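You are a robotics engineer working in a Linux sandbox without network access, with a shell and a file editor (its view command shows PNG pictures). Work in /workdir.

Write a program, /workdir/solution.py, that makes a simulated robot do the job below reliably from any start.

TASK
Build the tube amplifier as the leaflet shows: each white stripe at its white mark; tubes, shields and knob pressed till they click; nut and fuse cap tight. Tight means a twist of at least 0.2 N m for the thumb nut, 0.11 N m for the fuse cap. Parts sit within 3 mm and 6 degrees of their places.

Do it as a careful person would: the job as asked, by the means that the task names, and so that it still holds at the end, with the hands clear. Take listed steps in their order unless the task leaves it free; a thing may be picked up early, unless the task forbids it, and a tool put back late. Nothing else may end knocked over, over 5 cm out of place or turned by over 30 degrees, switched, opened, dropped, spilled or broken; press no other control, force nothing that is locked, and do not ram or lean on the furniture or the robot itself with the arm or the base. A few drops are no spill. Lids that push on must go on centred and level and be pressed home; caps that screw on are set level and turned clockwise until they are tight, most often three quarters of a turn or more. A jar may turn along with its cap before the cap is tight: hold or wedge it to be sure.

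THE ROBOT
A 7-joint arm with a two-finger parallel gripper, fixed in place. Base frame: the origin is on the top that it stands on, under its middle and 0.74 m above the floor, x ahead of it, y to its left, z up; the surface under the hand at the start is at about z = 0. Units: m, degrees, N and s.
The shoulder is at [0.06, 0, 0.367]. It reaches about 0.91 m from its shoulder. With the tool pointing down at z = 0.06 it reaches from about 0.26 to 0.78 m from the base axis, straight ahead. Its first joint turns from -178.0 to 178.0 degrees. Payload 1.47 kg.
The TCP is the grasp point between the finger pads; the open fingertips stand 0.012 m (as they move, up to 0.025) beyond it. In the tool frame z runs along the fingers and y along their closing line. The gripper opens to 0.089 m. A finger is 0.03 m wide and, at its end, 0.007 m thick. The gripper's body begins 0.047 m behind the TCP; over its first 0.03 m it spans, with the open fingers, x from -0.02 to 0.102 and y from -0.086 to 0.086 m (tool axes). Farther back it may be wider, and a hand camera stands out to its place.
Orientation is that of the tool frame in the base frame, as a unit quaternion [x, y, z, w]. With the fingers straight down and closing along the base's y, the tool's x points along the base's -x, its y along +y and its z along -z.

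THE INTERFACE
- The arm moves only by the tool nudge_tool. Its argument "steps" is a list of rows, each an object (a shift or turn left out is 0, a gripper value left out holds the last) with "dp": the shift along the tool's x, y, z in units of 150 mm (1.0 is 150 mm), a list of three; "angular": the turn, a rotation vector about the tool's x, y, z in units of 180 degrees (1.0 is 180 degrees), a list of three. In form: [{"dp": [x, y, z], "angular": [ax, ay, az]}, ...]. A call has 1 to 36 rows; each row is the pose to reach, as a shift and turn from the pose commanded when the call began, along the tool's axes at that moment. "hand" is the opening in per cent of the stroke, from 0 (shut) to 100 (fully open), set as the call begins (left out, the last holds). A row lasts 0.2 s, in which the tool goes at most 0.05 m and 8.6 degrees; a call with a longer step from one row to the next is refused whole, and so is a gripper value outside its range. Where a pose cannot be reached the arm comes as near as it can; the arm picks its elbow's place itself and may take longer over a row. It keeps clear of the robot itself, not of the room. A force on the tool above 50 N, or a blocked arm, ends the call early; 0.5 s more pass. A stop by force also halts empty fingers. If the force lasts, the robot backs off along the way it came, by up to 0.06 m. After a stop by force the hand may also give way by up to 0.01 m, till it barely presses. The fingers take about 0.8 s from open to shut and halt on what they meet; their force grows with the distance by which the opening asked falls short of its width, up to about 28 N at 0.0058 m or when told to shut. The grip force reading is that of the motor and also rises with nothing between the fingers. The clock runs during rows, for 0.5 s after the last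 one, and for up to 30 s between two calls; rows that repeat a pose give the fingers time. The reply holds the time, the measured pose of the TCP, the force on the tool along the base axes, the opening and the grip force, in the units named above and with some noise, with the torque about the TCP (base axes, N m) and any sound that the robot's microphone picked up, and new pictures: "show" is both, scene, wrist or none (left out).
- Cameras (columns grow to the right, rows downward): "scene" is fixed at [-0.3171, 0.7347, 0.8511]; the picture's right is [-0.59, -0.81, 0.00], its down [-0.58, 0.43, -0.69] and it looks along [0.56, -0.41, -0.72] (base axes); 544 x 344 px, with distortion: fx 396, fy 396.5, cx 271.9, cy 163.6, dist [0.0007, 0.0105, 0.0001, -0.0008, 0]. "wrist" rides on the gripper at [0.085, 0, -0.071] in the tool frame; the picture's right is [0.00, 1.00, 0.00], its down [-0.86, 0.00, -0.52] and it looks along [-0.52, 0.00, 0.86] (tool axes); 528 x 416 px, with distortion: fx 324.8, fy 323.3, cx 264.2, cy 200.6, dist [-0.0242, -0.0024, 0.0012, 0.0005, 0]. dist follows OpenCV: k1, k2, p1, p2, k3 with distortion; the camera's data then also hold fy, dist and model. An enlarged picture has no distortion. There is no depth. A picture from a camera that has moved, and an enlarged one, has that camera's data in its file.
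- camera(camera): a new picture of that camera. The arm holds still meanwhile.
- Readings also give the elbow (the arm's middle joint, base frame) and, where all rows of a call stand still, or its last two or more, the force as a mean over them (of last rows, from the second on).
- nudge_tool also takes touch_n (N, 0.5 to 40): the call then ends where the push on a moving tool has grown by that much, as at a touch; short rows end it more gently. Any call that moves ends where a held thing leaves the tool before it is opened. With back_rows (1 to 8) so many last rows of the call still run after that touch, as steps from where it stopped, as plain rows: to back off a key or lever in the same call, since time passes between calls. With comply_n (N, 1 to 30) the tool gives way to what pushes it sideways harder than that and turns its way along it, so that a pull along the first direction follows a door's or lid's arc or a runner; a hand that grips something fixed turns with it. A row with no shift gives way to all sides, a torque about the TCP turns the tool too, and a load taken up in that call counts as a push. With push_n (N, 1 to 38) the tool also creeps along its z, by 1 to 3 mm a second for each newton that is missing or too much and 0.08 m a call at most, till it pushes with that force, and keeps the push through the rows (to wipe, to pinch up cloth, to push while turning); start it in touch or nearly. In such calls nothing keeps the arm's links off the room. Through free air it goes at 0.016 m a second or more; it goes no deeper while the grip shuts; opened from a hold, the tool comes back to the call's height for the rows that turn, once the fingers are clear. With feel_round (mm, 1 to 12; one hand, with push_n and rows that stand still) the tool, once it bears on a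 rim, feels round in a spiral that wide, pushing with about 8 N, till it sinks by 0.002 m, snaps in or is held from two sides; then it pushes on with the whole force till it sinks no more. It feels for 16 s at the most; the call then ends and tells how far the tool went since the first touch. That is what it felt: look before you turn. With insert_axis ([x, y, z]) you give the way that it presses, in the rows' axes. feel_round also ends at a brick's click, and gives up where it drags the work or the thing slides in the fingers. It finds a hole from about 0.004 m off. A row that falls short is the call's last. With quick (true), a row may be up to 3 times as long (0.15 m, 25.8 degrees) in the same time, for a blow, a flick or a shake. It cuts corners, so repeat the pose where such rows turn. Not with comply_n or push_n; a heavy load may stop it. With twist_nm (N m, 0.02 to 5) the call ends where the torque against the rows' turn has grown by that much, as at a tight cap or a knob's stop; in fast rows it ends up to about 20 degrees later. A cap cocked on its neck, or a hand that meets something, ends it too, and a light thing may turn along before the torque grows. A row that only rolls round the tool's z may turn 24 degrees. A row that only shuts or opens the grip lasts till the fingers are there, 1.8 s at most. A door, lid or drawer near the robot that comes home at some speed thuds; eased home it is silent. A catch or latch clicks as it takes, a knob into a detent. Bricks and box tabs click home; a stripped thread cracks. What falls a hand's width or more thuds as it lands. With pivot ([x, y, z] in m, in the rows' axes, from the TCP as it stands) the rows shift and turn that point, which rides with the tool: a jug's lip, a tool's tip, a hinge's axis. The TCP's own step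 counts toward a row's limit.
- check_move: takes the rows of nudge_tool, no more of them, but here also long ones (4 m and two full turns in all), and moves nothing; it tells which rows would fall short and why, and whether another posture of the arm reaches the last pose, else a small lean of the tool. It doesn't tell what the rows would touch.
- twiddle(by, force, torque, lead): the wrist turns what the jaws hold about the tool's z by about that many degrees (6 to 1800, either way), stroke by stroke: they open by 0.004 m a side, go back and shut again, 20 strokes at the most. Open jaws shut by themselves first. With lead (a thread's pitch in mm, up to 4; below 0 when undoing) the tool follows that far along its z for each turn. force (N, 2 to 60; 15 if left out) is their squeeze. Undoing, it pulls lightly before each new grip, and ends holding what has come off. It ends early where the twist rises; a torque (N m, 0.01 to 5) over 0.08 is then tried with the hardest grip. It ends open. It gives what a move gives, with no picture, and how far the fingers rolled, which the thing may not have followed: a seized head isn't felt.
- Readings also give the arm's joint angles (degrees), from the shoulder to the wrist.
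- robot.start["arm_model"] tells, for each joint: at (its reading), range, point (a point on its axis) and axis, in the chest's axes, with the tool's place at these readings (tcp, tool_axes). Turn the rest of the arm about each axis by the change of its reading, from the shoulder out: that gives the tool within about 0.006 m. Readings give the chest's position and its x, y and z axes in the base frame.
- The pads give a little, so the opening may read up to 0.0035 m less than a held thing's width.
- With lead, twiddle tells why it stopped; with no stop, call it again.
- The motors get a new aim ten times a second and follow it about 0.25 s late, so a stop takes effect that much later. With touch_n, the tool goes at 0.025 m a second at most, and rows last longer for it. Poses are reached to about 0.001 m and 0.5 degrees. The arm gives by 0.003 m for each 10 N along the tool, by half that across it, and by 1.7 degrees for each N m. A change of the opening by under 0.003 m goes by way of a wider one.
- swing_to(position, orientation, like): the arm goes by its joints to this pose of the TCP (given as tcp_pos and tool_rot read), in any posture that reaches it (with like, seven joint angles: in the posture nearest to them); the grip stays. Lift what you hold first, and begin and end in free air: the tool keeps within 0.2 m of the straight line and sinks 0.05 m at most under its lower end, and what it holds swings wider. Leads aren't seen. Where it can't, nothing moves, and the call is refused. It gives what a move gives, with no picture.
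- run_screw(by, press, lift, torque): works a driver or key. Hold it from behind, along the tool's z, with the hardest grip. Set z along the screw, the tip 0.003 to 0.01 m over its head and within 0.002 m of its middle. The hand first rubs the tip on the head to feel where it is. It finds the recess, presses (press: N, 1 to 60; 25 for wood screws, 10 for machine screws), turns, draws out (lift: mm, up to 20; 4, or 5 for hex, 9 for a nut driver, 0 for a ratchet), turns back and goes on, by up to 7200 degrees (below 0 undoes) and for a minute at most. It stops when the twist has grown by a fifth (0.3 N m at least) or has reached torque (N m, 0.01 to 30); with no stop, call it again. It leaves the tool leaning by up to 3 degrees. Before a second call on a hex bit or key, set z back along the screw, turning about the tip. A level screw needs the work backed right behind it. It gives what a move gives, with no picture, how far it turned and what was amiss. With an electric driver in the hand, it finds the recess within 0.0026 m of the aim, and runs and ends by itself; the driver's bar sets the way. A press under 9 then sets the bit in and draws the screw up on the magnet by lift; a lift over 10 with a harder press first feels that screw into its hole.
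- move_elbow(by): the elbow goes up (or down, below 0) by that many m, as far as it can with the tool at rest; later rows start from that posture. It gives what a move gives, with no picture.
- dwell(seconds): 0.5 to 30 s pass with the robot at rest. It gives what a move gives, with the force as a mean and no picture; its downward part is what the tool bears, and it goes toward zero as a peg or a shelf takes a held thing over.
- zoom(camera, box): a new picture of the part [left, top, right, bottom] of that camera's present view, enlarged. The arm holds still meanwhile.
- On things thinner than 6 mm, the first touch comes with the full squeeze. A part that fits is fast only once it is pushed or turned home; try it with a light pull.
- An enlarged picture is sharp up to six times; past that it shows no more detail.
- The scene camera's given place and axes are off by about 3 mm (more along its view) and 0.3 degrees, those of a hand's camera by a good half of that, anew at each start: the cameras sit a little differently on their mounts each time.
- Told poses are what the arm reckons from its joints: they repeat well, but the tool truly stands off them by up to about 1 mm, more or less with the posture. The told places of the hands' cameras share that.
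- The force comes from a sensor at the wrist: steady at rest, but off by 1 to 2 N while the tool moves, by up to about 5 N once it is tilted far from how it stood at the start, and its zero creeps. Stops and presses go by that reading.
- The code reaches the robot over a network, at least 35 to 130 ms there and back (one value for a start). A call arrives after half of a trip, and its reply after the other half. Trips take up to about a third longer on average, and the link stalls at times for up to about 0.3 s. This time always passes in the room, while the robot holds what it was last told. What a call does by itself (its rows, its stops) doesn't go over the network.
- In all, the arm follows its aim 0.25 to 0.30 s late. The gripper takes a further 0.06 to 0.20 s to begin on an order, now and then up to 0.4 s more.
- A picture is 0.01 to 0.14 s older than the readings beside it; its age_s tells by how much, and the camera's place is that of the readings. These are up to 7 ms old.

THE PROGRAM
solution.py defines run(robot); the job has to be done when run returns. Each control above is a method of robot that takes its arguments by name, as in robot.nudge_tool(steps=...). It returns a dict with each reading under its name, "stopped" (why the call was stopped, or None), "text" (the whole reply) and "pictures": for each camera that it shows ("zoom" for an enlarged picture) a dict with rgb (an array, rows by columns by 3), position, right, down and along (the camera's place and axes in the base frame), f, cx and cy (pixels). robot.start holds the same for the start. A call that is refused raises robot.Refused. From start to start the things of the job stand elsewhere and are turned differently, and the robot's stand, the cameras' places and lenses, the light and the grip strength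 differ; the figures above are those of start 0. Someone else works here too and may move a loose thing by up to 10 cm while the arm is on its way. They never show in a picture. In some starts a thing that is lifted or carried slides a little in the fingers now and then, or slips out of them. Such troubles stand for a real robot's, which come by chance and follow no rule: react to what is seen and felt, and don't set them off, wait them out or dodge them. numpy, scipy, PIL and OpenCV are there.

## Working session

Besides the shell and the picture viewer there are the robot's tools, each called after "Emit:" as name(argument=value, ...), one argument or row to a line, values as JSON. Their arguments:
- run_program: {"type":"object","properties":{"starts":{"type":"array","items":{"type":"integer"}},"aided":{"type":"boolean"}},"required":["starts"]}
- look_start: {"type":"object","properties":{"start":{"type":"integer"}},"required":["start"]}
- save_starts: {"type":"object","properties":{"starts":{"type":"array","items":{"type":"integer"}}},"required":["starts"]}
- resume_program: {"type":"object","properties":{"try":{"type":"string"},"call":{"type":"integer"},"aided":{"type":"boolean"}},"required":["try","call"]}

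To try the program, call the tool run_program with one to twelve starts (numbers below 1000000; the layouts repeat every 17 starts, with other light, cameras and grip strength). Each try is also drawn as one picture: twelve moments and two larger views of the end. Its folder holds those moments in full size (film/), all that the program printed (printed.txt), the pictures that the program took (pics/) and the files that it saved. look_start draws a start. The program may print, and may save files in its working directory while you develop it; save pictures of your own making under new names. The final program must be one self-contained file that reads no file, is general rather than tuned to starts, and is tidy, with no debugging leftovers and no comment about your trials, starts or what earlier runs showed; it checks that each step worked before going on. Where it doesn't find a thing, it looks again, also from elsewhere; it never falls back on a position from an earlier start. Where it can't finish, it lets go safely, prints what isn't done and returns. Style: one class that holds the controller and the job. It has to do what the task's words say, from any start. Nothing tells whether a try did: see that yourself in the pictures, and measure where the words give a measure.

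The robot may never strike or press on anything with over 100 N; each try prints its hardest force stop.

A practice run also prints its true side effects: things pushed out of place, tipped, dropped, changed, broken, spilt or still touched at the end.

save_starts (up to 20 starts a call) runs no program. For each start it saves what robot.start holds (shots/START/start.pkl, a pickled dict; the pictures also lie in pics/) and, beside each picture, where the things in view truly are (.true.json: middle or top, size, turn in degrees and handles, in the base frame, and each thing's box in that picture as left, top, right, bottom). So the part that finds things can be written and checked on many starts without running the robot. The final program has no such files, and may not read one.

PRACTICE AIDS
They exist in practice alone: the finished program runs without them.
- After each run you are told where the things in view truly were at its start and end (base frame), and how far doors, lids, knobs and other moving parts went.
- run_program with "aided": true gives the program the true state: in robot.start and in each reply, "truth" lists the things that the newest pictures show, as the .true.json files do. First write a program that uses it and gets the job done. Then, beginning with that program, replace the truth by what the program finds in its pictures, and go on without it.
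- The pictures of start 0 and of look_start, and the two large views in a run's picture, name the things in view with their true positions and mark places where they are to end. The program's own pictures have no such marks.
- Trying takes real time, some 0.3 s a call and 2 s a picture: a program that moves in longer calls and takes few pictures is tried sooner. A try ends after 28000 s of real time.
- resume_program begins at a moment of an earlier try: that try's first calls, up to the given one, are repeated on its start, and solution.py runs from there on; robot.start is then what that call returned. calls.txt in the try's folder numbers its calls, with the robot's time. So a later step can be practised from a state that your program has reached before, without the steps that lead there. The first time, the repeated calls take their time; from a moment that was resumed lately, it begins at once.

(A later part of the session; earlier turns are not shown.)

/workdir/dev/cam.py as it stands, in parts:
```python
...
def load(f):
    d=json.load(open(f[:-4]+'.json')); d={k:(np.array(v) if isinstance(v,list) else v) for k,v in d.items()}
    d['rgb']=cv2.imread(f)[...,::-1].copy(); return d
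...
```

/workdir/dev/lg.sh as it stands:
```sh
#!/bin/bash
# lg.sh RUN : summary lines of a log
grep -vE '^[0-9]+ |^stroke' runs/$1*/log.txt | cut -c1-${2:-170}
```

```bash
cd /workdir && dev/lg.sh 022_start93 130
```

```text
stock [('holder', np.float64(1.23)), ('block', np.float64(1.14)), ('tall tube', np.float64(1.07)), ('thumb nut', np.float64(1.04))
slide costs [20.3 25.7 23.6 21.9 21.1 20.9]
inspect cover [0.7352 0.8941] [0.1512 0.382  0.    ]
===== cover [ 0.2403 -0.4516  0.    ] upright
plan   1.0/8
place cover [0.6076 0.8333] [-0.0329 -0.3486  0.    ]
grip cover 0.47 [-0.981   0.      4.1519] [-0.  -1.6 -0. ]
chassis 0.6 [-1.0669  0.0583] 0.01
height cover 48.6 False [ 0.7044 -0.8113]
height cover -0.3 False [ 1.1547 -0.2017]
chassis 0.49 [0.8007 0.2066] 0.29
seat cover [0.4129 0.8333] 0.7 
inspect thumb nut [0.7728 0.8333] [-0.6388 -0.0411  0.    ]
===== thumb nut [ 0.1941 -0.2231  0.    ] upright
plan   6.3/16
place thumb nut [0.6299 0.7143] [0.2728 0.0968 0.    ]
thumb nut: it slipped out of the fingers
chassis 0.85 [ 0.0169 -0.1171] -0.12
search 0.13 7 []
inspect thumb nut [0.7342 0.8333] [-0.1673  0.4491  0.    ]
===== thumb nut [ 0.1918 -0.2231  0.    ] upright
plan   6.3/16
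place thumb nut [0.6317 0.7143] [0.3729 0.1374 0.    ]
grip thumb nut 0.51 [-1.   0.   0.5] [-0.  0. -0.]
chassis 0.45 [-0.7285 -0.1471] 0.19
height thumb nut 8.9 False [0.3741 0.0073]
height thumb nut 5.3 False [ 0.3182 -0.1205]
twist 0.147 [-0.1, -0.02, 0.15]
twist 0.211 [-0.09, 0.01, 0.21]
twist 0.355 [-0.05, -0.05, 0.35]
tight after 2205
chassis 0.6 [-0.0943 -0.6049] 0.01
seat thumb nut [0.6207 0.7143] 0.1 
inspect fuse [0.3773 0.3124] [-0.4708  0.37    0.    ]
===== fuse [ 0.1207 -0.2789  0.    ] upright
plan   2.8/25
place fuse [0.2779 0.    ] [ 0.386  -0.6022  0.    ]
grip fuse 0.39 [0.  0.  0.5] [0. 0. 0.]
chassis 0.38 [-0.7684  1.0665] 0.03
height fuse 2.6 False [-0.7498  0.2586]
height fuse -2.5 False [0.2763 0.5808]
chassis 0.39 [-0.6743  0.3902] 0.11
seat fuse [0.1382 0.1064] -2.1 
inspect fuse cap [0.6591 0.644 ] [-0.8757  0.0253  0.    ]
===== fuse cap [ 0.3352 -0.1718  0.    ] upright
plan   7.4/25
place fuse cap [0.5433 0.5326] [0.6916 0.2725 0.    ]
grip fuse cap 0.35 [ 0.   0.  -0.5] [-0. -0.  0.]
chassis 0.3 [-0.0125  0.494 ] -0.05
height fuse cap 6.7 False [-0.4309  0.8653]
twist 0.202 [-0.07, -0.09, 0.2]
tight after 1079
chassis 0.38 [-0.676   0.9147] 0.18
seat fuse cap [0.4565 0.8333] -0.7 
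inspect knob [0.6322 0.6832] [-0.6396  0.2542  0.    ]
stripe 28.6 1.43
===== knob [ 0.2247 -0.3181  0.    ] upright
plan   9.4/25
place knob [ 0.5696 -0.4434] [ 0.7416 -0.3464  0.    ]
grip knob 0.53 [0.  0.  0.5] [ 0. -0. -0.]
grip stripe 1.4 0.95
chassis 0.16 [13.4884  0.22  ] -0.25
height knob 9.4 False [0.3402 0.1814]
height knob -0.6 True [-0.6701  0.4269]
chassis 0.36 [-0.2897  0.5839] -0.05
seat knob [0.4722 0.6261] 0.2 (np.float64(5.36971829621001), np.float64(1.3723700526525948))
inspect tall tube [0.4655 0.8057] [ 0.3038 -1.4751  0.    ]
===== tall tube [0.6499 0.2654 0.0175] lying
plan stand tall tube 1.1/65
place tall tube [0.3782 0.6669] [-0.1602  1.3165  0.    ]
grip tall tube 0.42 [ 0.   0.  -0.5] [-0. -0. -0.]
grip stripe -172.4 0.08
rack [0. 0.] [0.2146 1.6426 0.    ]
height tall tube 0.3 False [-0.4713 -0.044 ]
inspect tall tube [0.3812 0.587 ] [ 0.0947 -0.6006  0.    ]
stripe -93.7 0.84
===== tall tube [0.4962 0.1258 0.005 ] upright
plan   0.3/8
place tall tube [0.3489 0.5633] [ 0.3323 -0.3879  0.    ]
grip tall tube 0.36 [ 2.2883  0.     -0.7738] [-0.   1.6 -0. ]
grip stripe -125.7 0.07
chassis 0.58 [-0.0503  0.7177] 0.13
height tall tube 0.1 True [ 0.427  -0.3181]
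chassis 0.6 [ 0.2462 -0.9387] -0.28
seat tall tube [0.3824 0.5396] 0.3 (np.float64(-1.6586502778864087), np.float64(0.7289118494587493))
inspect tall tube [0.431  0.6012] [-0.0521 -0.3254  0.    ]
===== tall tube [0.3752 0.1705 0.0175] lying
plan stand tall tube 1.7/55
place tall tube [0.3734 0.6086] [-0.0164  0.2145  0.    ]
grip tall tube 0.45 [-0.5  0.   0. ] [ 0.  0. -0.]
grip stripe 144.9 0.07
rack [0. 0.] [0.2146 1.6426 0.    ]
height tall tube 0.4 False [-0.145   0.2273]
inspect tall tube [0.4013 0.6378] [-0.1755  0.0083  0.    ]
stripe 178.2 0.0
inspect tall tube [0.388  0.6347] [ 0.265  -0.0087  0.    ]
stripe 178.2 0.0
inspect tall tube [0.3889 0.6613] [-0.2349  0.209   0.    ]
stripe 178.2 0.0
inspect tall tube [0.4086 0.641 ] [ 0.2416 -0.1755  0.    ]
stripe 185.9 1.13
===== tall tube [0.4962 0.126  0.005 ] upright
plan   0.0/0
place tall tube [0.3024 0.561 ] [-0.3714  0.2161  0.    ]
grip tall tube 0.36 [ 1.5  0.  -2. ] [-0. -0.  0.]
grip stripe -175.8 0.09
chassis 0.46 [0.0034 1.0939] 0.3
height tall tube 1.6 True [-0.0558  0.5944]
chassis 0.59 [ 0.6239 -0.6379] -0.26
seat tall tube [0.3047 0.6651] -0.2 (np.float64(0.7076800800312526), np.float64(1.255887286647024))
inspect short tube [0.433 0.557] [ 0.3237 -1.0529  0.    ]
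stripe -99.2 0.67
===== short tube [0.5936 0.0132 0.    ] upright
plan   2.3/16
place short tube [0.4196 0.5832] [0.0407 0.6493 0.    ]
grip short tube 0.27 [0.5 0.  0. ] [-0. -0. -0.]
grip stripe 0.1 0.51
chassis 0.56 [-0.7254  0.5018] -0.12
height short tube -0.2 True [ 0.181  -0.2578]
chassis 0.59 [-0.0319 -0.6263] -0.26
seat short tube [0.2509 0.8271] -0.7 (np.float64(1.5160308391510284), np.float64(1.149708561839418))
inspect short tube [0.3413 0.5057] [ 0.6661 -0.3234  0.    ]
===== short tube [0.4896 0.2129 0.0171] lying
plan stand short tube 0.9/45
place short tube [0.3513 0.5191] [-0.1086  0.362   0.    ]
grip short tube 0.36 [-1.9782  0.      1.8072] [ 0.  -1.6 -0. ]
grip stripe 120.4 0.08
inspect short tube [0.4745 0.5562] [1.2755 1.3791 0.    ]
stripe -105.1 0.0
inspect short tube [0.4699 0.5832] [0.0526 0.0319 0.    ]
stripe -17.9 1.23
===== short tube [0.2553 0.3266 0.    ] upright
plan   0.3/8
place short tube [0.4022 0.6204] [-0.2213 -0.3699  0.    ]
grip short tube 0.24 [ 0.   0.  -0.5] [ 0. -0.  0.]
grip stripe -150.2 0.11
chassis 0.48 [-0.1399  0.4701] 0.51
height short tube 10.6 False [0.8748 0.614 ]
height short tube -0.1 True [0.9403 0.9936]
chassis 0.48 [ 0.1455 -1.0359] 0.03
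seat short tube [0.2915 0.7849] 2.0 (np.float64(0.027829719513192686), np.float64(1.1946754654454206))
inspect shield [0.5996 0.8311] [ 0.0271 -0.6177  0.    ]
===== shield [0.7083 0.0111 0.    ] upright
plan   2.6/16
place shield [0.5203 0.8333] [-1.1026 -0.2264  0.    ]
grip shield 0.53 [-0.5  0.   0. ] [ 0. -0. -0.]
chassis 0.33 [-0.0754  1.391 ] -0.05
height shield 0.1 True [0.2422 1.1614]
chassis 0.35 [-0.3161  2.1352] -0.16
seat shield [0.5115 0.8333] -1.2 
inspect shield [0.6061 0.9091] [-0.4724 -0.567   0.    ]
===== shield [ 0.4886 -0.0423  0.    ] upright
plan   1.0/8
place shield [0.5743 0.8333] [-0.3474  0.0076  0.    ]
grip shield 0.47 [0. 0. 0.] [-0.  0.  0.]
chassis 0.51 [-0.5361  0.8707] 0.1
height shield -0.0 True [1.2561 0.2884]
chassis 0.32 [-0.508   0.2882] -0.07
seat shield [0.5155 0.8333] 0.3 
All done.
```

```bash
cd /workdir && dev/lg.sh 022_start90 130 | sed -n 1,45p; grep -n -A14 '===== fuse' runs/022_start90/log.txt | head -40 | cut -c1-330
```

```text
stock [] ['holder', 'block', 'cover', 'thumb nut', 'fuse', 'fuse cap', 'knob', 'tall tube', 'short tube', 'shield']
search 0.13 14 ['holder', 'block', 'cover', 'fuse cap', 'knob', 'tall tube', 'short tube', 'shield']
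search 0.3 14 ['holder', 'cover', 'tall tube', 'shield']
search 1.5 14 []
slide costs [ 4.1 10.  10.7 11.5 12.5 13.4]
inspect cover [0.7629 0.8852] [-0.6368 -0.4794  0.    ]
===== cover [ 0.1419 -0.4091  0.    ] upright
plan   0.0/0
place cover [0.622  0.8333] [0.3245 0.3553 0.    ]
grip cover 0.48 [0. 0. 6.] [0. 0. 0.]
chassis 0.35 [ 0.4338 -0.2497] -0.22
height cover 50.7 False [0.0968 0.3477]
height cover 0.1 False [ 0.3416 -0.3285]
chassis 0.61 [ 0.2253 -0.3866] 0.13
seat cover [0.6067 0.7947] -0.1 
inspect thumb nut [0.7468 0.8333] [0.9194 0.5038 0.    ]
===== thumb nut [0.2199 0.007  0.    ] upright
plan   7.7/16
place thumb nut [0.6519 0.7143] [0.0751 0.2214 0.    ]
grip thumb nut 0.54 [-1.5  0.   1. ] [-0. -0.  0.]
chassis 0.32 [-1.2231  0.4846] -0.28
height thumb nut 8.9 False [ 0.3698 -0.011 ]
height thumb nut 5.0 False [ 0.5585 -0.7121]
twist 0.218 [-0.03, -0.02, 0.22]
twist 0.229 [-0.01, 0.07, 0.23]
twist 0.329 [0.0, 0.01, 0.33]
tight after 2199
chassis 0.65 [-0.3164  0.0254] 0.03
seat thumb nut [0.6392 0.7143] 0.3 
inspect fuse [0.2679 0.852 ] [ 0.9755 -6.3352  0.    ]
===== fuse [ 0.3277 -0.2278  0.054 ] lying
plan   None
plan stand fuse None
plan lay fuse None
plan   None
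fuse: there is no way to take it
chassis 0.83 [0.025 0.467] -0.1
search 0.13 10 []
inspect fuse [0.3367 0.8913] [-1.3488  1.035   0.    ]
===== fuse [ 0.3263 -0.2267  0.054 ] lying
plan   None
plan stand fuse None
plan lay fuse None
plan   None
fuse: there is no way to take it
310:===== fuse [ 0.3277 -0.2278  0.054 ] lying
311-plan   None
312-plan stand fuse None
313-plan lay fuse None
314-plan   None
315-fuse: there is no way to take it
316-272 recover 3  t491 p 313.5 -209.9 220.5 F -0.2 0.0 0.0 Mz 0.02 o70.4 q -23 -9 -17 143 -3 57 -82 
317-273 chassis_views/look_at/travel 1 {'hand': 78.65} t492 p 313.6 -210.0 220.2 F -0.3 -0.1 -0.2 Mz 0.0 o70.4 q -23 -9 -17 143 -3 57 -82 
318-274 look_at/travel/swing 0 {'position': [0.35339871531211225, -0.05891674298327333, 0.2205], 'like': [-11.316336347102919, -24.42339566697592, -0.0403535159065882, 159.5401995977156, -0.02364471682818703, 44.8831931587288, 108.66367456473245], 'orientation': [-0.49999999999999983, 0.8660254037844387, 5.3028761936245346e-17, 
319-275 chassis_views/look_at/travel 1  t497 p 354.0 -58.8 181.4 F 0.0 -0.1 -0.2 Mz 0.02 o70.4 q -13 -17 2 162 1 36 108 
320-276 recover/chassis_views zoom
321-277 recover/chassis_views camera
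322-278 chassis_views/look_at/travel 1 {'hand': 78.65} t498 p 353.2 -58.6 180.7 F -0.1 -0.2 0.0 Mz 0.01 o70.4 q -13 -17 2 162 1 36 108 
323-279 look_at/travel/swing 0 {'position': [0.35713374460831115, -0.05842144437161352, 0.1814], 'like': [-11.08979533584315, -16.874231122650542, -0.036811127367627705, 161.4604194455764, -0.018439422923677284, 35.413809793659766, 3.8900063791237187], 'orientation': [0.9914448613738104, -0.13052619222005155, -7.992424175358913e
324-280 recover/chassis_views zoom
--
370:===== fuse [ 0.3263 -0.2267  0.054 ] lying
371-plan   None
372-plan stand fuse None
373-plan lay fuse None
374-plan   None
375-fuse: there is no way to take it
376-323 recover 3  t553 p 314.5 -216.8 220.4 F -0.3 0.1 -0.7 Mz 0.0 o70.4 q -43 -8 3 142 0 57 -85 
377-324 chassis_views/look_at/travel 1 {'hand': 78.65} t554 p 314.6 -216.9 220.2 F -0.4 0.0 -0.4 Mz -0.01 o70.4 q -44 -7 3 142 0 57 -85 
378-325 look_at/travel/swing 0 {'position': [0.35383397405230654, -0.05925561890645861, 0.2204], 'like': [-11.363577546023038, -24.291655598619627, -0.04021572446984578, 159.4602223336623, -0.02346590225380396, 44.83143037553256, 108.61640894516341], 'orientation': [-0.4999999999999997, 0.8660254037844387, 5.3028761936245346e-17
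379-326 chassis_views/look_at/travel 1  t559 p 353.7 -59.9 180.9 F -0.1 -0.1 0.0 Mz 0.01 o70.4 q -13 -17 2 162 1 36 108 
380-327 recover/chassis_views zoom
381-328 recover/chassis_views camera
382-329 chassis_views/look_at/travel 1 {'hand': 78.65} t560 p 353.4 -60.1 180.5 F -0.3 -0.1 -0.2 Mz 0.0 o70.4 q -13 -17 2 162 1 35 108 
383-330 look_at/travel/swing 0 {'position': [0.3575690033485055, -0.05876032029479879, 0.1809], 'like': [-11.136869369063646, -16.670659627127094, -0.03664873851903394, 161.3931663025471, -0.01820389616048601, 35.277491466947026, 3.842883271433152], 'orientation': [0.9914448613738104, -0.13052619222005155, -7.992424175358913e-18
384-331 recover/chassis_views zoom
--
430:===== fuse [ 0.3271 -0.2264  0.054 ] lying
431-plan   None
432-plan stand fuse None
433-plan lay fuse None
434-plan   None
435-fuse: there is no way to take it
436-374 recover 3  t616 p 313.1 -216.1 220.0 F 0.3 -0.3 -0.3 Mz 0.01 o70.4 q -43 -8 2 143 0 57 -85 
437-375 chassis_views/look_at/travel 1 {'hand': 78.65} t616 p 313.2 -216.1 219.6 F 0.2 -0.2 -0.3 Mz 0.0 o70.4 q -43 -8 2 143 0 57 -85 
```

```bash
cd /workdir && dev/lg.sh 022_start99 130 | sed -n 20,32p; grep -n -A8 '===== fuse' runs/022_start99/log.txt | head -12 | cut -c1-330;  dev/lg.sh 022_start87 130 | sed -n 1,26p
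```

```text
chassis 0.33 [-0.1669  0.8926] -0.38
height thumb nut 8.8 False [0.5399 0.4164]
height thumb nut 6.4 False [0.972  0.6577]
twist 0.209 [-0.06, -0.03, 0.21]
twist 0.251 [-0.04, -0.05, 0.25]
tight after 2216
chassis 0.76 [0.3127 0.7178] -0.09
seat thumb nut [0.6476 0.7143] -0.7 
inspect fuse [0.2663 0.8502] [6.4176 2.3617 0.    ]
===== fuse [ 0.3288 -0.2067  0.054 ] lying
plan   None
plan stand fuse None
plan lay fuse None
309:===== fuse [ 0.3288 -0.2067  0.054 ] lying
310-plan   None
311-plan stand fuse None
312-plan lay fuse None
313-plan   None
314-fuse: there is no way to take it
315-272 recover 3  t501 p 290.1 -223.1 220.9 F -0.2 -0.1 -0.1 Mz -0.01 o70.4 q -42 -10 -2 145 -1 57 -88 
316-273 chassis_views/look_at/travel 1 {'hand': 78.65} t502 p 290.1 -223.1 220.6 F -0.1 -0.1 -0.1 Mz -0.01 o70.4 q -42 -10 -2 145 -1 57 -88 
317-274 look_at/travel/swing 0 {'position': [0.35706631226674873, -0.07052166670190359, 0.2209], 'like': [-13.317611404851107, -23.06318193429908, -0.03874767520872524, 158.42367709317324, -0.021603043765537677, 44.6395021548588, 106.66210935682591], 'orientation': [-0.49999999999999983, 0.8660254037844387, 5.3028761936245346e-1
--
375:===== fuse [ 0.3267 -0.2066  0.054 ] lying
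376-plan   None
stock [] ['holder', 'block', 'cover', 'thumb nut', 'fuse', 'fuse cap', 'knob', 'tall tube', 'short tube', 'shield']
search 0.13 14 ['holder', 'block', 'thumb nut', 'fuse cap', 'knob', 'tall tube', 'short tube', 'shield']
search 0.3 14 ['knob', 'tall tube', 'shield']
search 1.5 14 []
slide costs [227.9  74.8  46.4  33.3  20.   19.2]
drag cost 1.1993191222065982
chassis 0.93 [-1.1469 -5.6489] -1.54
inspect cover [0.5757 0.4782] [-0.3097  0.6816  0.    ]
===== cover [ 0.426  -0.1737  0.028 ] lying
plan stand cover 3.4/78
place cover [0.5316 0.7723] [-1.5852 -0.6399  0.    ]
grip cover 0.47 [ 0.5  0.  -2. ] [-0.  0. -0.]
inspect cover [0.4499 0.8554] [2.0017 0.0319 0.    ]
===== cover [0.317  0.4008 0.    ] upright
plan   0.3/8
place cover [0.4828 0.8333] [-2.0882  1.8455  0.    ]
grip cover 0.37 [0. 0. 0.] [-0.  0.  0.]
chassis 0.62 [-1.0162 -0.3668] -0.11
height cover 68.5 False [0.5575 2.9526]
height cover 67.2 False [4.0901 2.9342]
height cover 66.9 False [6.7423 2.495 ]
height cover 67.2 False [9.6169 2.8342]
cover: it does not go in
grip cover 0.33 [-3.9781  0.     -2.196 ] [-0.  -3.2  0. ]
chassis 0.62 [ 0.2821 -0.2084] 0.34
height cover 66.6 False [0.6896 2.1543]
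```

```bash
cd /workdir && grep -l -E "slipped|thud" runs/*/log.txt runs/*/printed.txt 2>/dev/null; for f in $(grep -l "slipped" runs/*/log.txt); do echo "== $f"; grep -m1 -B6 "slipped" $f | cut -c1-200 | sed -E "s/\{'position.*\} / /" ; done 2>/dev/null | head -70
```

```text
runs/016_start32/log.txt
runs/016_start37/log.txt
runs/016_start38/log.txt
runs/016_start39/log.txt
runs/016_start43/log.txt
runs/016_start47/log.txt
runs/022_start93/log.txt
runs/022_start93/printed.txt
== runs/016_start32/log.txt
332 fit/take/check_place zoom
333 require_reach/can_follow/ask check ['every row is in reach']
334 fit/take/grasp 3  t490 p 375.2 132.8 156.6 F 0.8 0.6 0.9 Mz -0.01 o38.3 q 21 -4 2 155 0 30 56 
335 fit/take/grasp 5 {'touch_n': 5} t492 p 376.4 133.1 135.7 F 0.8 0.4 0.5 Mz -0.01 o38.3 q 20 0 2 155 0 25 57 
336 take/grasp/fingers 1 {'hand': 0.0} t493 p 376.5 133.3 135.8 F 1.4 1.7 0.4 Mz -0.04 o26.7 q 20 0 2 155 0 25 57 
337 fit/take 3  t494 p 376.3 132.9 155.8 F 0.7 1.1 0.6 Mz -0.02 o0.0 q 20 -4 2 155 0 29 56 ['stopped in row 3: the held thing left the tool; the commanded pose is now the measured one']
thumb nut: it slipped out of the fingers
== runs/016_start37/log.txt
826 fit/take/check_place zoom
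827 require_reach/can_follow/ask check ['every row is in reach']
828 fit/take/grasp 3  t1013 p 211.3 -181.9 160.1 F -0.4 0.0 0.5 Mz -0.01 o38.7 q -50 -14 0 161 0 49 -2 
829 fit/take/grasp 5 {'touch_n': 5} t1015 p 211.6 -182.3 139.0 F -0.4 -0.1 0.5 Mz -0.01 o38.7 q -50 -9 0 162 0 44 -2 
830 take/grasp/fingers 1 {'hand': 0.0} t1016 p 211.5 -182.7 139.2 F -1.6 -1.8 0.4 Mz 0.11 o27.3 q -50 -9 0 162 -1 44 -2 
831 fit/take 3  t1017 p 213.7 -183.6 160.0 F -0.6 -0.1 0.4 Mz -0.03 o0.0 q -50 -13 0 161 0 49 -1 ['stopped in row 3: the held thing left the tool; the commanded pose is now the measured one']
thumb nut: it slipped out of the fingers
== runs/016_start38/log.txt
1381 require_reach/can_follow/ask check ['every row is in reach']
1382 set_aside/take/grasp 3  t1569 p 190.8 49.6 127.5 F 0.0 -0.4 0.3 Mz -0.04 o37.6 q 14 -18 -1 174 7 49 8 
1383 set_aside/take/grasp 6 {'touch_n': 5} t1571 p 192.3 50.4 99.4 F -0.1 -0.5 0.4 Mz -0.04 o37.6 q 15 -9 -1 173 9 40 7 
1384 take/grasp/fingers 1 {'hand': 0.0} t1572 p 192.3 50.1 99.4 F -0.3 -1.1 1.2 Mz -0.01 o25.9 q 15 -9 -1 173 9 40 7 
1385 fit/set_aside/take 5  t1574 p 197.1 47.5 114.0 F -9.9 -5.8 -12.4 Mz 0.04 o25.6 q 14 -12 -2 172 7 46 7 
1386 fit/set_aside/take 3  t1575 p 215.2 51.9 163.3 F 1.4 -0.4 1.7 Mz -0.04 o0.0 q 13 -24 -1 169 6 58 9 ['stopped in row 3: the held thing left the tool; the commanded pose is now the measured one']
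fuse cap: it slipped out of the fingers
== runs/016_start39/log.txt
230 fit/take/check_place zoom
231 require_reach/can_follow/ask check ['every row is in reach']
232 fit/take/grasp 3  t412 p 302.0 -184.6 157.3 F 1.1 -0.1 0.0 Mz 0.01 o38.8 q -38 -12 1 162 0 29 67 
233 fit/take/grasp 5 {'touch_n': 5} t414 p 302.1 -184.8 135.4 F 0.6 -0.1 -0.1 Mz 0.01 o38.8 q -38 -6 1 163 0 24 68 
234 take/grasp/fingers 1 {'hand': 0.0} t415 p 302.0 -184.8 135.5 F 1.8 -0.8 0.0 Mz -0.01 o27.2 q -38 -6 1 163 0 24 68 
235 fit/take 3  t417 p 303.2 -185.0 157.7 F 0.9 0.2 -0.1 Mz 0.0 o0.0 q -38 -11 1 162 0 30 68 ['stopped in row 3: the held thing left the tool; the commanded pose is now the measured one']
thumb nut: it slipped out of the fingers
== runs/016_start43/log.txt
670 fit/take/check_place zoom
671 require_reach/can_follow/ask check ['every row is in reach']
672 fit/take/grasp 3  t888 p 207.0 -201.5 158.6 F -0.1 0.3 -0.3 Mz 0.0 o38.8 q -53 -17 -2 165 0 41 4 
673 fit/take/grasp 5 {'touch_n': 5} t889 p 208.5 -203.1 137.5 F -0.1 0.4 -0.6 Mz -0.01 o38.8 q -52 -13 -2 166 0 34 4 
674 take/grasp/fingers 1 {'hand': 0.0} t890 p 208.6 -203.0 137.6 F 1.2 1.3 0.0 Mz 0.07 o27.6 q -52 -13 -2 166 0 34 4 
675 fit/take 3  t892 p 208.9 -203.4 157.6 F -0.1 0.2 -0.8 Mz -0.03 o0.0 q -52 -17 -2 165 0 40 4 ['stopped in row 3: the held thing left the tool; the commanded pose is now the measured one']
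thumb nut: it slipped out of the fingers
== runs/016_start47/log.txt
596 require_reach/can_follow/ask check ['every row is in reach']
597 fit/take/grasp 3  t705 p 203.4 -66.4 126.2 F 0.0 -1.2 0.9 Mz -0.09 o38.1 q -21 -2 -2 161 -1 57 -1 
598 fit/take/grasp 6 {'touch_n': 5} t706 p 204.9 -67.1 99.6 F 0.7 -1.6 0.6 Mz -0.1 o38.1 q -21 4 -3 160 -1 50 -1 
599 take/grasp/fingers 1 {'hand': 0.0} t708 p 204.9 -67.3 99.7 F -0.1 -3.0 0.7 Mz -0.09 o25.9 q -21 4 -3 160 -1 50 0 
600 fit/take 5  t709 p 195.5 -57.0 121.1 F 4.6 -2.3 -19.7 Mz -0.1 o25.5 q -20 -4 -2 164 0 55 0 
601 fit/take 3  t710 p 196.3 -57.0 152.6 F 0.2 -1.4 0.5 Mz -0.12 o0.0 q -20 -11 -2 163 -1 62 1 ['stopped in row 3: the held thing left the tool; the commanded pose is now the measured one']
fuse cap: it slipped out of the fingers
== runs/022_start93/log.txt
place thumb nut [0.6299 0.7143] [0.2728 0.0968 0.    ]
116 require_reach/can_follow/ask check ['every row is in reach']
117 take/grasp 3  t192 p 199.5 -232.0 56.2 F -0.4 0.6 -0.2 Mz 0.0 o39.3 q -49 15 -9 154 6 27 -4 
118 take/grasp 6 {'touch_n': 5} t194 p 196.3 -226.5 31.0 F -0.4 0.8 -0.3 Mz 0.0 o39.3 q -50 21 -7 154 9 22 -6 
119 take/grasp/fingers 1 {'hand': 0.0} t195 p 196.2 -226.3 30.9 F -0.4 0.9 -0.4 Mz 0.0 o28.1 q -50 21 -7 154 9 22 -6 
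120 take/lift 5  t197 p 196.2 -225.4 64.5 F -0.5 0.6 -0.6 Mz -0.01 o0.0 q -48 12 -10 156 6 28 -3 ['stopped in row 5: the held thing left the tool; the commande']
thumb nut: it slipped out of the fingers
```

```bash
cd /workdir && for f in $(grep -l "left the tool" runs/0[01]*/printed.txt runs/0[01]*/log.txt 2>/dev/null); do echo "== $f $(grep -c 'left the tool' $f)"; grep -m1 -B1 -A2 "left the tool" $f | cut -c1-150 ; done 2>/dev/null | head -90; ls runs | tr '\n' ' '
```

```text
== runs/014_start21/log.txt 1
110 fit/screw 1  t147 p 279.1 -15.6 143.5 F 3.6 -2.0 0.4 Mz -0.07 o24.9 q 32 -23 -28 172 -43 44 -40 
111 fit/screw 21 {'twist_nm': 0.24} t151 p 256.8 4.0 141.6 F -0.6 0.4 -0.5 Mz 0.02 o0.0 q 24 -18 -32 167 -3 47 20 ['stopped in row 16: the held thing 
112 fit/let_go/fingers 1 {'hand': 13.48} t152 p 256.9 4.1 141.5 F -1.7 2.0 -0.2 Mz 0.05 o12.1 q 24 -18 -32 167 -3 47 20 
113 fit/let_go 4  t153 p 257.1 2.1 212.2 F -0.4 0.4 -0.3 Mz 0.02 o12.1 q 19 -32 -27 163 -7 66 25 
== runs/016_start32/log.txt 7
thumb nut: it does not get tight
324 recover/recover 6  t481 p 380.8 137.2 179.1 F 0.8 0.6 0.5 Mz 0.0 o0.0 q 11 -8 12 153 4 34 -166 ['stopped in row 4: the held thing left the tool; t
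325 recover camera
MOVED thumb nut [ 0.544 -0.051  0.007] [0.376 0.133 0.115]
== runs/016_start37/log.txt 7
thumb nut: it does not get tight
819 recover/recover 6  t1006 p 210.5 -187.0 171.1 F -0.1 -0.3 -0.1 Mz -0.01 o0.0 q -25 -34 -28 174 -36 41 -74 ['stopped in row 4: the held thing left 
820 recover camera
MOVED thumb nut [ 0.406 -0.16   0.007] [ 0.209 -0.18   0.115]
== runs/016_start38/log.txt 3
fuse cap: it does not get tight
1371 recover/recover 8  t1560 p 200.2 72.4 142.2 F -0.5 -0.8 -0.4 Mz 0.01 o0.0 q 30 -25 17 175 -8 50 -27 ['stopped in row 4: the held thing left the t
1372 recover camera
MOVED fuse cap [ 0.313  -0.107   0.0125] [0.186 0.05  0.075]
== runs/016_start39/log.txt 6
thumb nut: it does not get tight
220 recover/recover 6  t398 p 308.1 -184.1 173.7 F 2.1 -1.3 1.0 Mz -0.09 o0.0 q -16 -20 -18 168 -64 26 -75 ['stopped in row 4: the held thing left the
221 recover camera
MOVED thumb nut [0.219 0.007 0.007] [ 0.302 -0.185  0.115]
== runs/016_start43/log.txt 5
thumb nut: it does not get tight
661 recover/recover 6  t878 p 211.1 -204.0 174.4 F 0.0 -0.1 -0.4 Mz -0.03 o0.0 q -25 -32 -30 172 -38 40 -82 ['stopped in row 4: the held thing left th
662 recover camera
MOVED thumb nut [0.457 0.261 0.007] [ 0.207 -0.201  0.115]
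== runs/016_start47/log.txt 3
fuse cap: it does not get tight
586 recover/recover 8  t697 p 217.5 -59.5 152.0 F 2.3 -1.3 2.0 Mz -0.15 o0.0 q 1 -28 -3 175 -24 52 -27 ['stopped in row 5: the held thing left the too
587 recover camera
MOVED fuse cap [ 0.269  -0.501   0.0125] [ 0.197 -0.064  0.075]
002_start0 003_start5 004_start12 005_start3 005_start4 006_start10 007_start3 008_start3 009_start10 010_start12 011_start1 011_start13 011_start15 011_start8 013_start12 013_start29 013_start46 013_start63 014_start21 014_start31 014_start32 015_start32 016_start32 016_start37 016_start38 016_start39 016_start43 016_start47 017_start38 018_start38 019_start68 019_start69 019_start70 019_start71 019_start72 019_start73 019_start74 019_start75 019_start76 020_start77 020_start78 020_start79 020_start80 020_start81 020_start82 020_start83 020_start84 021_start85 021_start87 021_start90 021_start93 021_start97 021_start99 022_start85 022_start87 022_start90 022_start93 022_start97 022_start99 
```

```bash
cd /workdir && for f in runs/00[5-9]*/ runs/01[0-5]*/; do echo "$f: $(cat $f/printed.txt $f/log.txt 2>/dev/null| grep -E -i 'thud|slipped|left the' | head -2 | cut -c1-220 | tr '\n' '|')"; done; head -c 1500 runs/022_start93/calls.txt | cut -c1-200; ls runs/022_start93
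```

```text
runs/005_start3/: 
runs/005_start4/: 
runs/006_start10/: 
runs/007_start3/: 
runs/008_start3/: 
runs/009_start10/: 
runs/010_start12/: 
runs/011_start1/: 
runs/011_start13/: 
runs/011_start15/: 
runs/011_start8/: 
runs/013_start12/: 
runs/013_start29/: 
runs/013_start46/: 
runs/013_start63/: 
runs/014_start21/: 111 fit/screw 21 {'twist_nm': 0.24} t151 p 256.8 4.0 141.6 F -0.6 0.4 -0.5 Mz 0.02 o0.0 q 24 -18 -32 167 -3 47 20 ['stopped in row 16: the held thing left the tool; the commanded pose is now the measured one']|
runs/014_start31/: 
runs/014_start32/: 
runs/015_start32/: 
1 0.1 s camera
2 1.1 s nudge_tool
3 5.1 s swing_to
4 5.1 s camera
5 5.2 s camera
6 7.6 s nudge_tool
7 10.4 s swing_to
8 12.4 s nudge_tool
9 12.4 s zoom
10 12.5 s camera
11 13.8 s nudge_tool
12 16.6 s swing_to
13 17.5 s nudge_tool
14 17.6 s zoom
15 17.7 s camera
16 18.8 s nudge_tool
17 21.6 s swing_to
18 22.5 s nudge_tool
19 22.6 s zoom
20 22.7 s camera
21 23.8 s nudge_tool
22 26.0 s swing_to
23 26.0 s camera
24 26.9 s nudge_tool
25 29.3 s swing_to
26 29.4 s camera
27 31.0 s nudge_tool
28 33.3 s swing_to
29 33.4 s camera
30 37.1 s nudge_tool
31 37.2 s camera
32 38.1 s nudge_tool
33 40.7 s swing_to
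34 42.1 s nudge_tool
35 42.2 s camera
36 43.0 s nudge_tool
37 44.8 s swing_to
38 44.8 s camera
39 48.1 s nudge_tool
40 50.3 s swing_to
41 52.5 s nudge_tool
42 57.9 s nudge_tool
43 61.9 s swing_to
44 65.1 s swing_to
45 65.1 s camera
46 66.4 s nudge_tool
47 69.8 s swing_to
48 69.9 s camera
49 71.2 s nudge_tool
50 73.7 s swing_to
51 76.2 s swing_to
52 76.3 s camera
53 77.7 s nudge_tool
54 80.2 s swing_to
55 82.7 s swing_to
56 82.7 s camera
57 83.6 s nudge_tool
58 86.9 s swing_to
59 87.0 s camera
60 87.8 s nudge_tool
61 90.4 s swing_to
62 91.3 s nudge_tool
63 91.4 s camera
64 92.3 s nudge_tool
65 97.9 s swing_to
66 98.0 s camera
67 98.9 s nudge_tool
68 102.0 s swing_to
69 102.8 s nudge_tool
70 102.9 s camera
71 129.7 s nudge_tool
72 132.1 s swing_to
73 134.3 s nudge_tool
74 134.4 s zoom
75 135.3 s nudge_tool
76 138.5 s swing_to
77 138.6 s zoom
78 139.1 s check_move
79 139.1 s check_move
calls.txt
film
film.png
log.txt
pics
pics.pkl
printed.txt
solution.py
```

```bash
cd /workdir && python3 - <<'E'
import pickle
P=pickle.load(open('runs/022_start85/pics.pkl','rb'))
for p in P[::-1]:
    t=[x for x in p['truth'] if 'cover' in x.get('name',x.get('what',''))]
    if t: print(p['n'],p['who'],t); break
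for p in P:
    if 'inspect' in p['who']:
        print(p['n'],p['who'],[x for x in p['truth'] if 'cover' in str(x)])
E
cat dev/data.py dev/mont.py src/y_collect.py; cat dev/cam.py | head -20
```

```text
410 mount [{'name': 'transformer cover', 'centre': [0.273, 0.105, 0.193], 'size': [0.056, 0.07, 0.058], 'yaw': -42.0, 'tilt': 91, 'foot_top_z': [0.165, 0.222]}]
160 locate/locate/inspect [{'name': 'transformer cover', 'centre': [0.38, -0.014, 0.029], 'size': [0.056, 0.07, 0.058], 'yaw': 85.0, 'tilt': 0, 'foot_top_z': [0.0, 0.058]}]
163 locate/locate/inspect [{'name': 'transformer cover', 'centre': [0.38, -0.014, 0.029], 'size': [0.056, 0.07, 0.058], 'yaw': 85.0, 'tilt': 0, 'foot_top_z': [0.0, 0.058]}]
189 locate/locate/inspect [{'name': 'transformer cover', 'centre': [-0.054, 0.494, 0.028], 'size': [0.056, 0.07, 0.058], 'yaw': 0.0, 'tilt': 90, 'foot_top_z': [0.0, 0.056]}]
193 locate/locate/inspect [{'name': 'transformer cover', 'centre': [-0.054, 0.494, 0.028], 'size': [0.056, 0.07, 0.058], 'yaw': 0.0, 'tilt': 90, 'foot_top_z': [0.0, 0.056]}]
283 locate/locate/inspect [{'name': 'transformer cover', 'centre': [0.042, 0.333, 0.028], 'size': [0.056, 0.07, 0.058], 'yaw': 0.0, 'tilt': 90, 'foot_top_z': [0.0, 0.056]}]
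286 locate/locate/inspect [{'name': 'transformer cover', 'centre': [0.042, 0.333, 0.028], 'size': [0.056, 0.07, 0.058], 'yaw': 0.0, 'tilt': 90, 'foot_top_z': [0.0, 0.056]}]
381 locate/locate/inspect [{'name': 'transformer cover', 'centre': [0.041, 0.333, 0.028], 'size': [0.056, 0.07, 0.058], 'yaw': 0.0, 'tilt': 90, 'foot_top_z': [0.0, 0.056]}]
384 locate/locate/inspect [{'name': 'transformer cover', 'centre': [0.041, 0.333, 0.028], 'size': [0.056, 0.07, 0.058], 'yaw': 0.0, 'tilt': 90, 'foot_top_z': [0.0, 0.056]}]
import pickle,glob,cv2,numpy as np,json,os,sys
def run_pics(name):
    run=glob.glob('/workdir/runs/%s*'%name)[0]
    P=pickle.load(open(run+'/pics.pkl','rb'))
    fs=sorted([f for f in glob.glob(run+'/pics/*.png') if not os.path.basename(f).startswith('000')],key=lambda f:int(os.path.basename(f).split('_')[0]))
    assert len(fs)==len(P),(len(fs),len(P))
    for p,f in zip(P,fs): p['file']=f; p['run']=os.path.basename(run)
    return P
def picture(p): return {**p['pic'],'rgb':cv2.imread(p['file'])[...,::-1].copy()}
def allpics(pattern='016_*'):
    return [p for r in sorted(glob.glob('/workdir/runs/'+pattern)) if os.path.exists(r+'/pics.pkl') for p in run_pics(os.path.basename(r))]
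def overlay(S,view,form,frame,gam=.6,im=None,col=(0,255,0)):
    if im is None:
        rgb=np.exp(view.tone[...,2:]+np.dstack([view.tone[...,0],0*view.limit,view.tone[...,1]]))-8; im=(255*(rgb/np.percentile(rgb,99.5)).clip(0,1)**gam).astype(np.uint8)[...,::-1].copy()
        im[view.limit<.01]//=2; im[...,0][view.limit<.01]+=60
    if form is None: return im
    e=S.apply(S.inverse(frame),[view.frame[:3,3]])[0]
    if form.is_round: frame=frame@S.turn('z',S.heading(e)); e=S.apply(S.inverse(frame),[view.frame[:3,3]])[0]
    p,t,n1,n2=np.split(form.edges,4,1); ok=(S.dot(e-p,n1)>0)|(S.dot(e-p,n2)>0); t=S.unit(t)*.0008
    a=S.project(view,S.apply(frame,p-t))[0]; b=S.project(view,S.apply(frame,p+t))[0]
    for u,v in zip(a[ok],b[ok]):
        if np.abs(u).max()<5000: cv2.line(im,tuple(np.int32(u*16)),tuple(np.int32(v*16)),col,1,cv2.LINE_AA,4)
    return im
_wood={}
def view_of(S,p,P,calibrated=True,hand=True):
    if p['run'] not in _wood:
        q=[x for x in P if x['run']==p['run'] and x['camera']=='wrist'][0]; v=S.make_view(picture(q),S.told_frame(q['pic']),(0,0)); st=pickle.loads(q['state'])
        g=S.apply(st['table'],[[x,y,0] for x in np.arange(-.45,.45,.01) for y in np.arange(-.2,.2,.01)])
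        c=S.sample(v.tone,S.project(v,g)[0],np.nan); c=c[np.isfinite(c[:,0])]; c=c[c[:,1]<np.percentile(c[:,1],50)]; _wood[p['run']]=np.median(c,0)[:2]
    cal=pickle.load(open('/workdir/dev/cal.pkl','rb')).get(p['run']) if calibrated and p['camera']=='wrist' else None
    F=S.told_frame(p['pic'])
    if p['camera']=='wrist': F=p['tool']@(p['mount'] if 'mount' in p else S.shift(.085,0,-.071)@S.turn('y',-31.17)@S.turn('z',90)@(cal[0] if cal else np.eye(4)))
    v=S.make_view(picture(p),F,_wood[p['run']])
    if p['camera']=='wrist' and hand: S.mask_hand(v,p['tool'],p['opening'])
    return v

def subject_truth(S,p,v,k=None):
    k=k or p['subject']; c=[t for t in p['truth'] if S.KIND.get(t['name'])==k]
    if not c: return None
    if p['held']: return min(c,key=lambda t:S.length(t['centre']-p['tool'][:3,3]))
    return min(c,key=lambda t:S.length(S.project(v,[t['centre']])[0][0]-v.size/2))
import cv2,glob,sys,numpy as np,os
GAM=float(os.environ.get("G",1))
def mont(fs,out='/workdir/pics/a.png',cols=3,scale=1.0,labels=None):
    ims=[cv2.imread(f) if isinstance(f,str) else np.ascontiguousarray(f) for f in fs]
    H=max(i.shape[0] for i in ims);W=max(i.shape[1] for i in ims)
    o=[]
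    for k,(f,i) in enumerate(zip(fs,ims)):
        i=cv2.copyMakeBorder(i,0,H-i.shape[0],0,W-i.shape[1],0)
        if GAM!=1: i=(255*(i/255.)**GAM).astype(np.uint8)
        if scale!=1: i=cv2.resize(i,None,fx=scale,fy=scale,interpolation=cv2.INTER_AREA)
        t=labels[k] if labels else (os.path.basename(f)[:-4] if isinstance(f,str) else '')
        cv2.putText(i,str(t),(3,14),0,0.45,(0,255,255),1); o.append(i)
    while len(o)%cols:o.append(o[0]*0)
    cv2.imwrite(out,np.vstack([np.hstack(o[i:i+cols]) for i in range(0,len(o),cols)]))
if __name__=='__main__':
    run=glob.glob('/workdir/runs/%s*'%sys.argv[1])[0]
    ids=[]
    for t in sys.argv[2].split(','):
        if '-' in t: a,b=t.split('-'); ids+=range(int(a),int(b)+1)
        else: ids.append(int(t))
    fs=[f for i in ids for f in sorted(glob.glob(run+'/pics/%03d_*.png'%i))]
    mont(fs,cols=int(sys.argv[3]) if len(sys.argv)>3 else 3,scale=float(sys.argv[4]) if len(sys.argv)>4 else 1)
class Dev(Dev):
    def survey(s):
        s.lens=make_view(s.robot.start['pictures']['wrist'])
        s.absorb(); views=[make_view(s.robot.start['pictures']['scene'])]
        s.table=find_table(views,s.chassis)
        s.move(moved(s.tool,(.42-s.tool[2,3])*UP))
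        home=turn('z',heading(s.chassis[:3,3]-SHOULDER)); home=moved(home@shift(.32,0,.42)@turn('x',180),SHOULDER*[1,1,0])
        if not s.swing(home,joints_for(home)): print('NO HOME')
        views.append(s.picture()); views.append(s.picture('scene'))
        s.table=find_table(views,s.chassis)
    def sweep(s):
        for x,y in ((-.12,.14),(-.14,-.12),(-.35,-.17),(-.33,0),(-.33,.19),(.1,.14),(.33,.21),(.34,.04),(.28,-.1)):
            if s.look_at(apply(s.table,[[x,y,.03]])[0],.36,(8,16,24)): s.picture()
            else: print('NO VIEW',x,y)
    def inspect(s,part):
        s.subject=part.kind; side=None; tube='tube' in part.kind and part.frame[2,2]>.7
        for i in range(3 if tube else 2 if part.kind in('fuse','tall tube','short tube') else 1):
            if s.look_at(middle(part),.22 if tube else .19,(35,45) if tube else (22,32),side=side,without=part): s.picture('wrist',middle(part),PARTS[part.kind].height*.7+.05)
            else: print('NO LOOK',part.kind)
            side=heading(s.tool[:3,0])+120
    def build(s):
        s.survey(); s.calibrate(); s.sweep()
        for part in sorted([p for p in s.loose if p.kind in PARTS],key=lambda p:heading(apply(inverse(s.table),[middle(p)])[0]-apply(inverse(s.table),[SHOULDER])[0])):
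            s.inspect(part)
import numpy as np, json, cv2, glob, pickle
def load(f):
    d=json.load(open(f[:-4]+'.json')); d={k:(np.array(v) if isinstance(v,list) else v) for k,v in d.items()}
    d['rgb']=cv2.imread(f)[...,::-1].copy(); return d
def pic(run,i):
    return load(sorted(glob.glob('/workdir/runs/%03d_*/pics/%03d_*.png'%(run,i)))[-1])
def proj(c,P):
    d=np.asarray(P,float)-c['position']; z=d@c['along']; x=d@c['right']/z; y=d@c['down']/z
    if 'dist' in c:
        k1,k2,p1,p2,k3=c['dist']; r2=x*x+y*y; g=1+k1*r2+k2*r2*r2
        x,y=x*g+2*p1*x*y+p2*(r2+2*x*x), y*g+p1*(r2+2*y*y)+2*p2*x*y
    return np.stack([c['cx']+c['f']*x,c['cy']+c.get('fy',c['f'])*y],-1)
def ray(c,uv):
    uv=np.asarray(uv,float).reshape(-1,1,2)
    K=np.array([[c['f'],0,c['cx']],[0,c.get('fy',c['f']),c['cy']],[0,0,1]])
    n=cv2.undistortPoints(uv,K,np.array(c.get('dist',np.zeros(5)),float)).reshape(-1,2)
    return n[:,:1]*c['right']+n[:,1:]*c['down']+c['along']
def back(c,uv,z):
    d=ray(c,uv); return c['position']+d*((z-c['position'][2])/d[:,2:])
def ortho(c,z,x0,x1,y0,y1,res):
```

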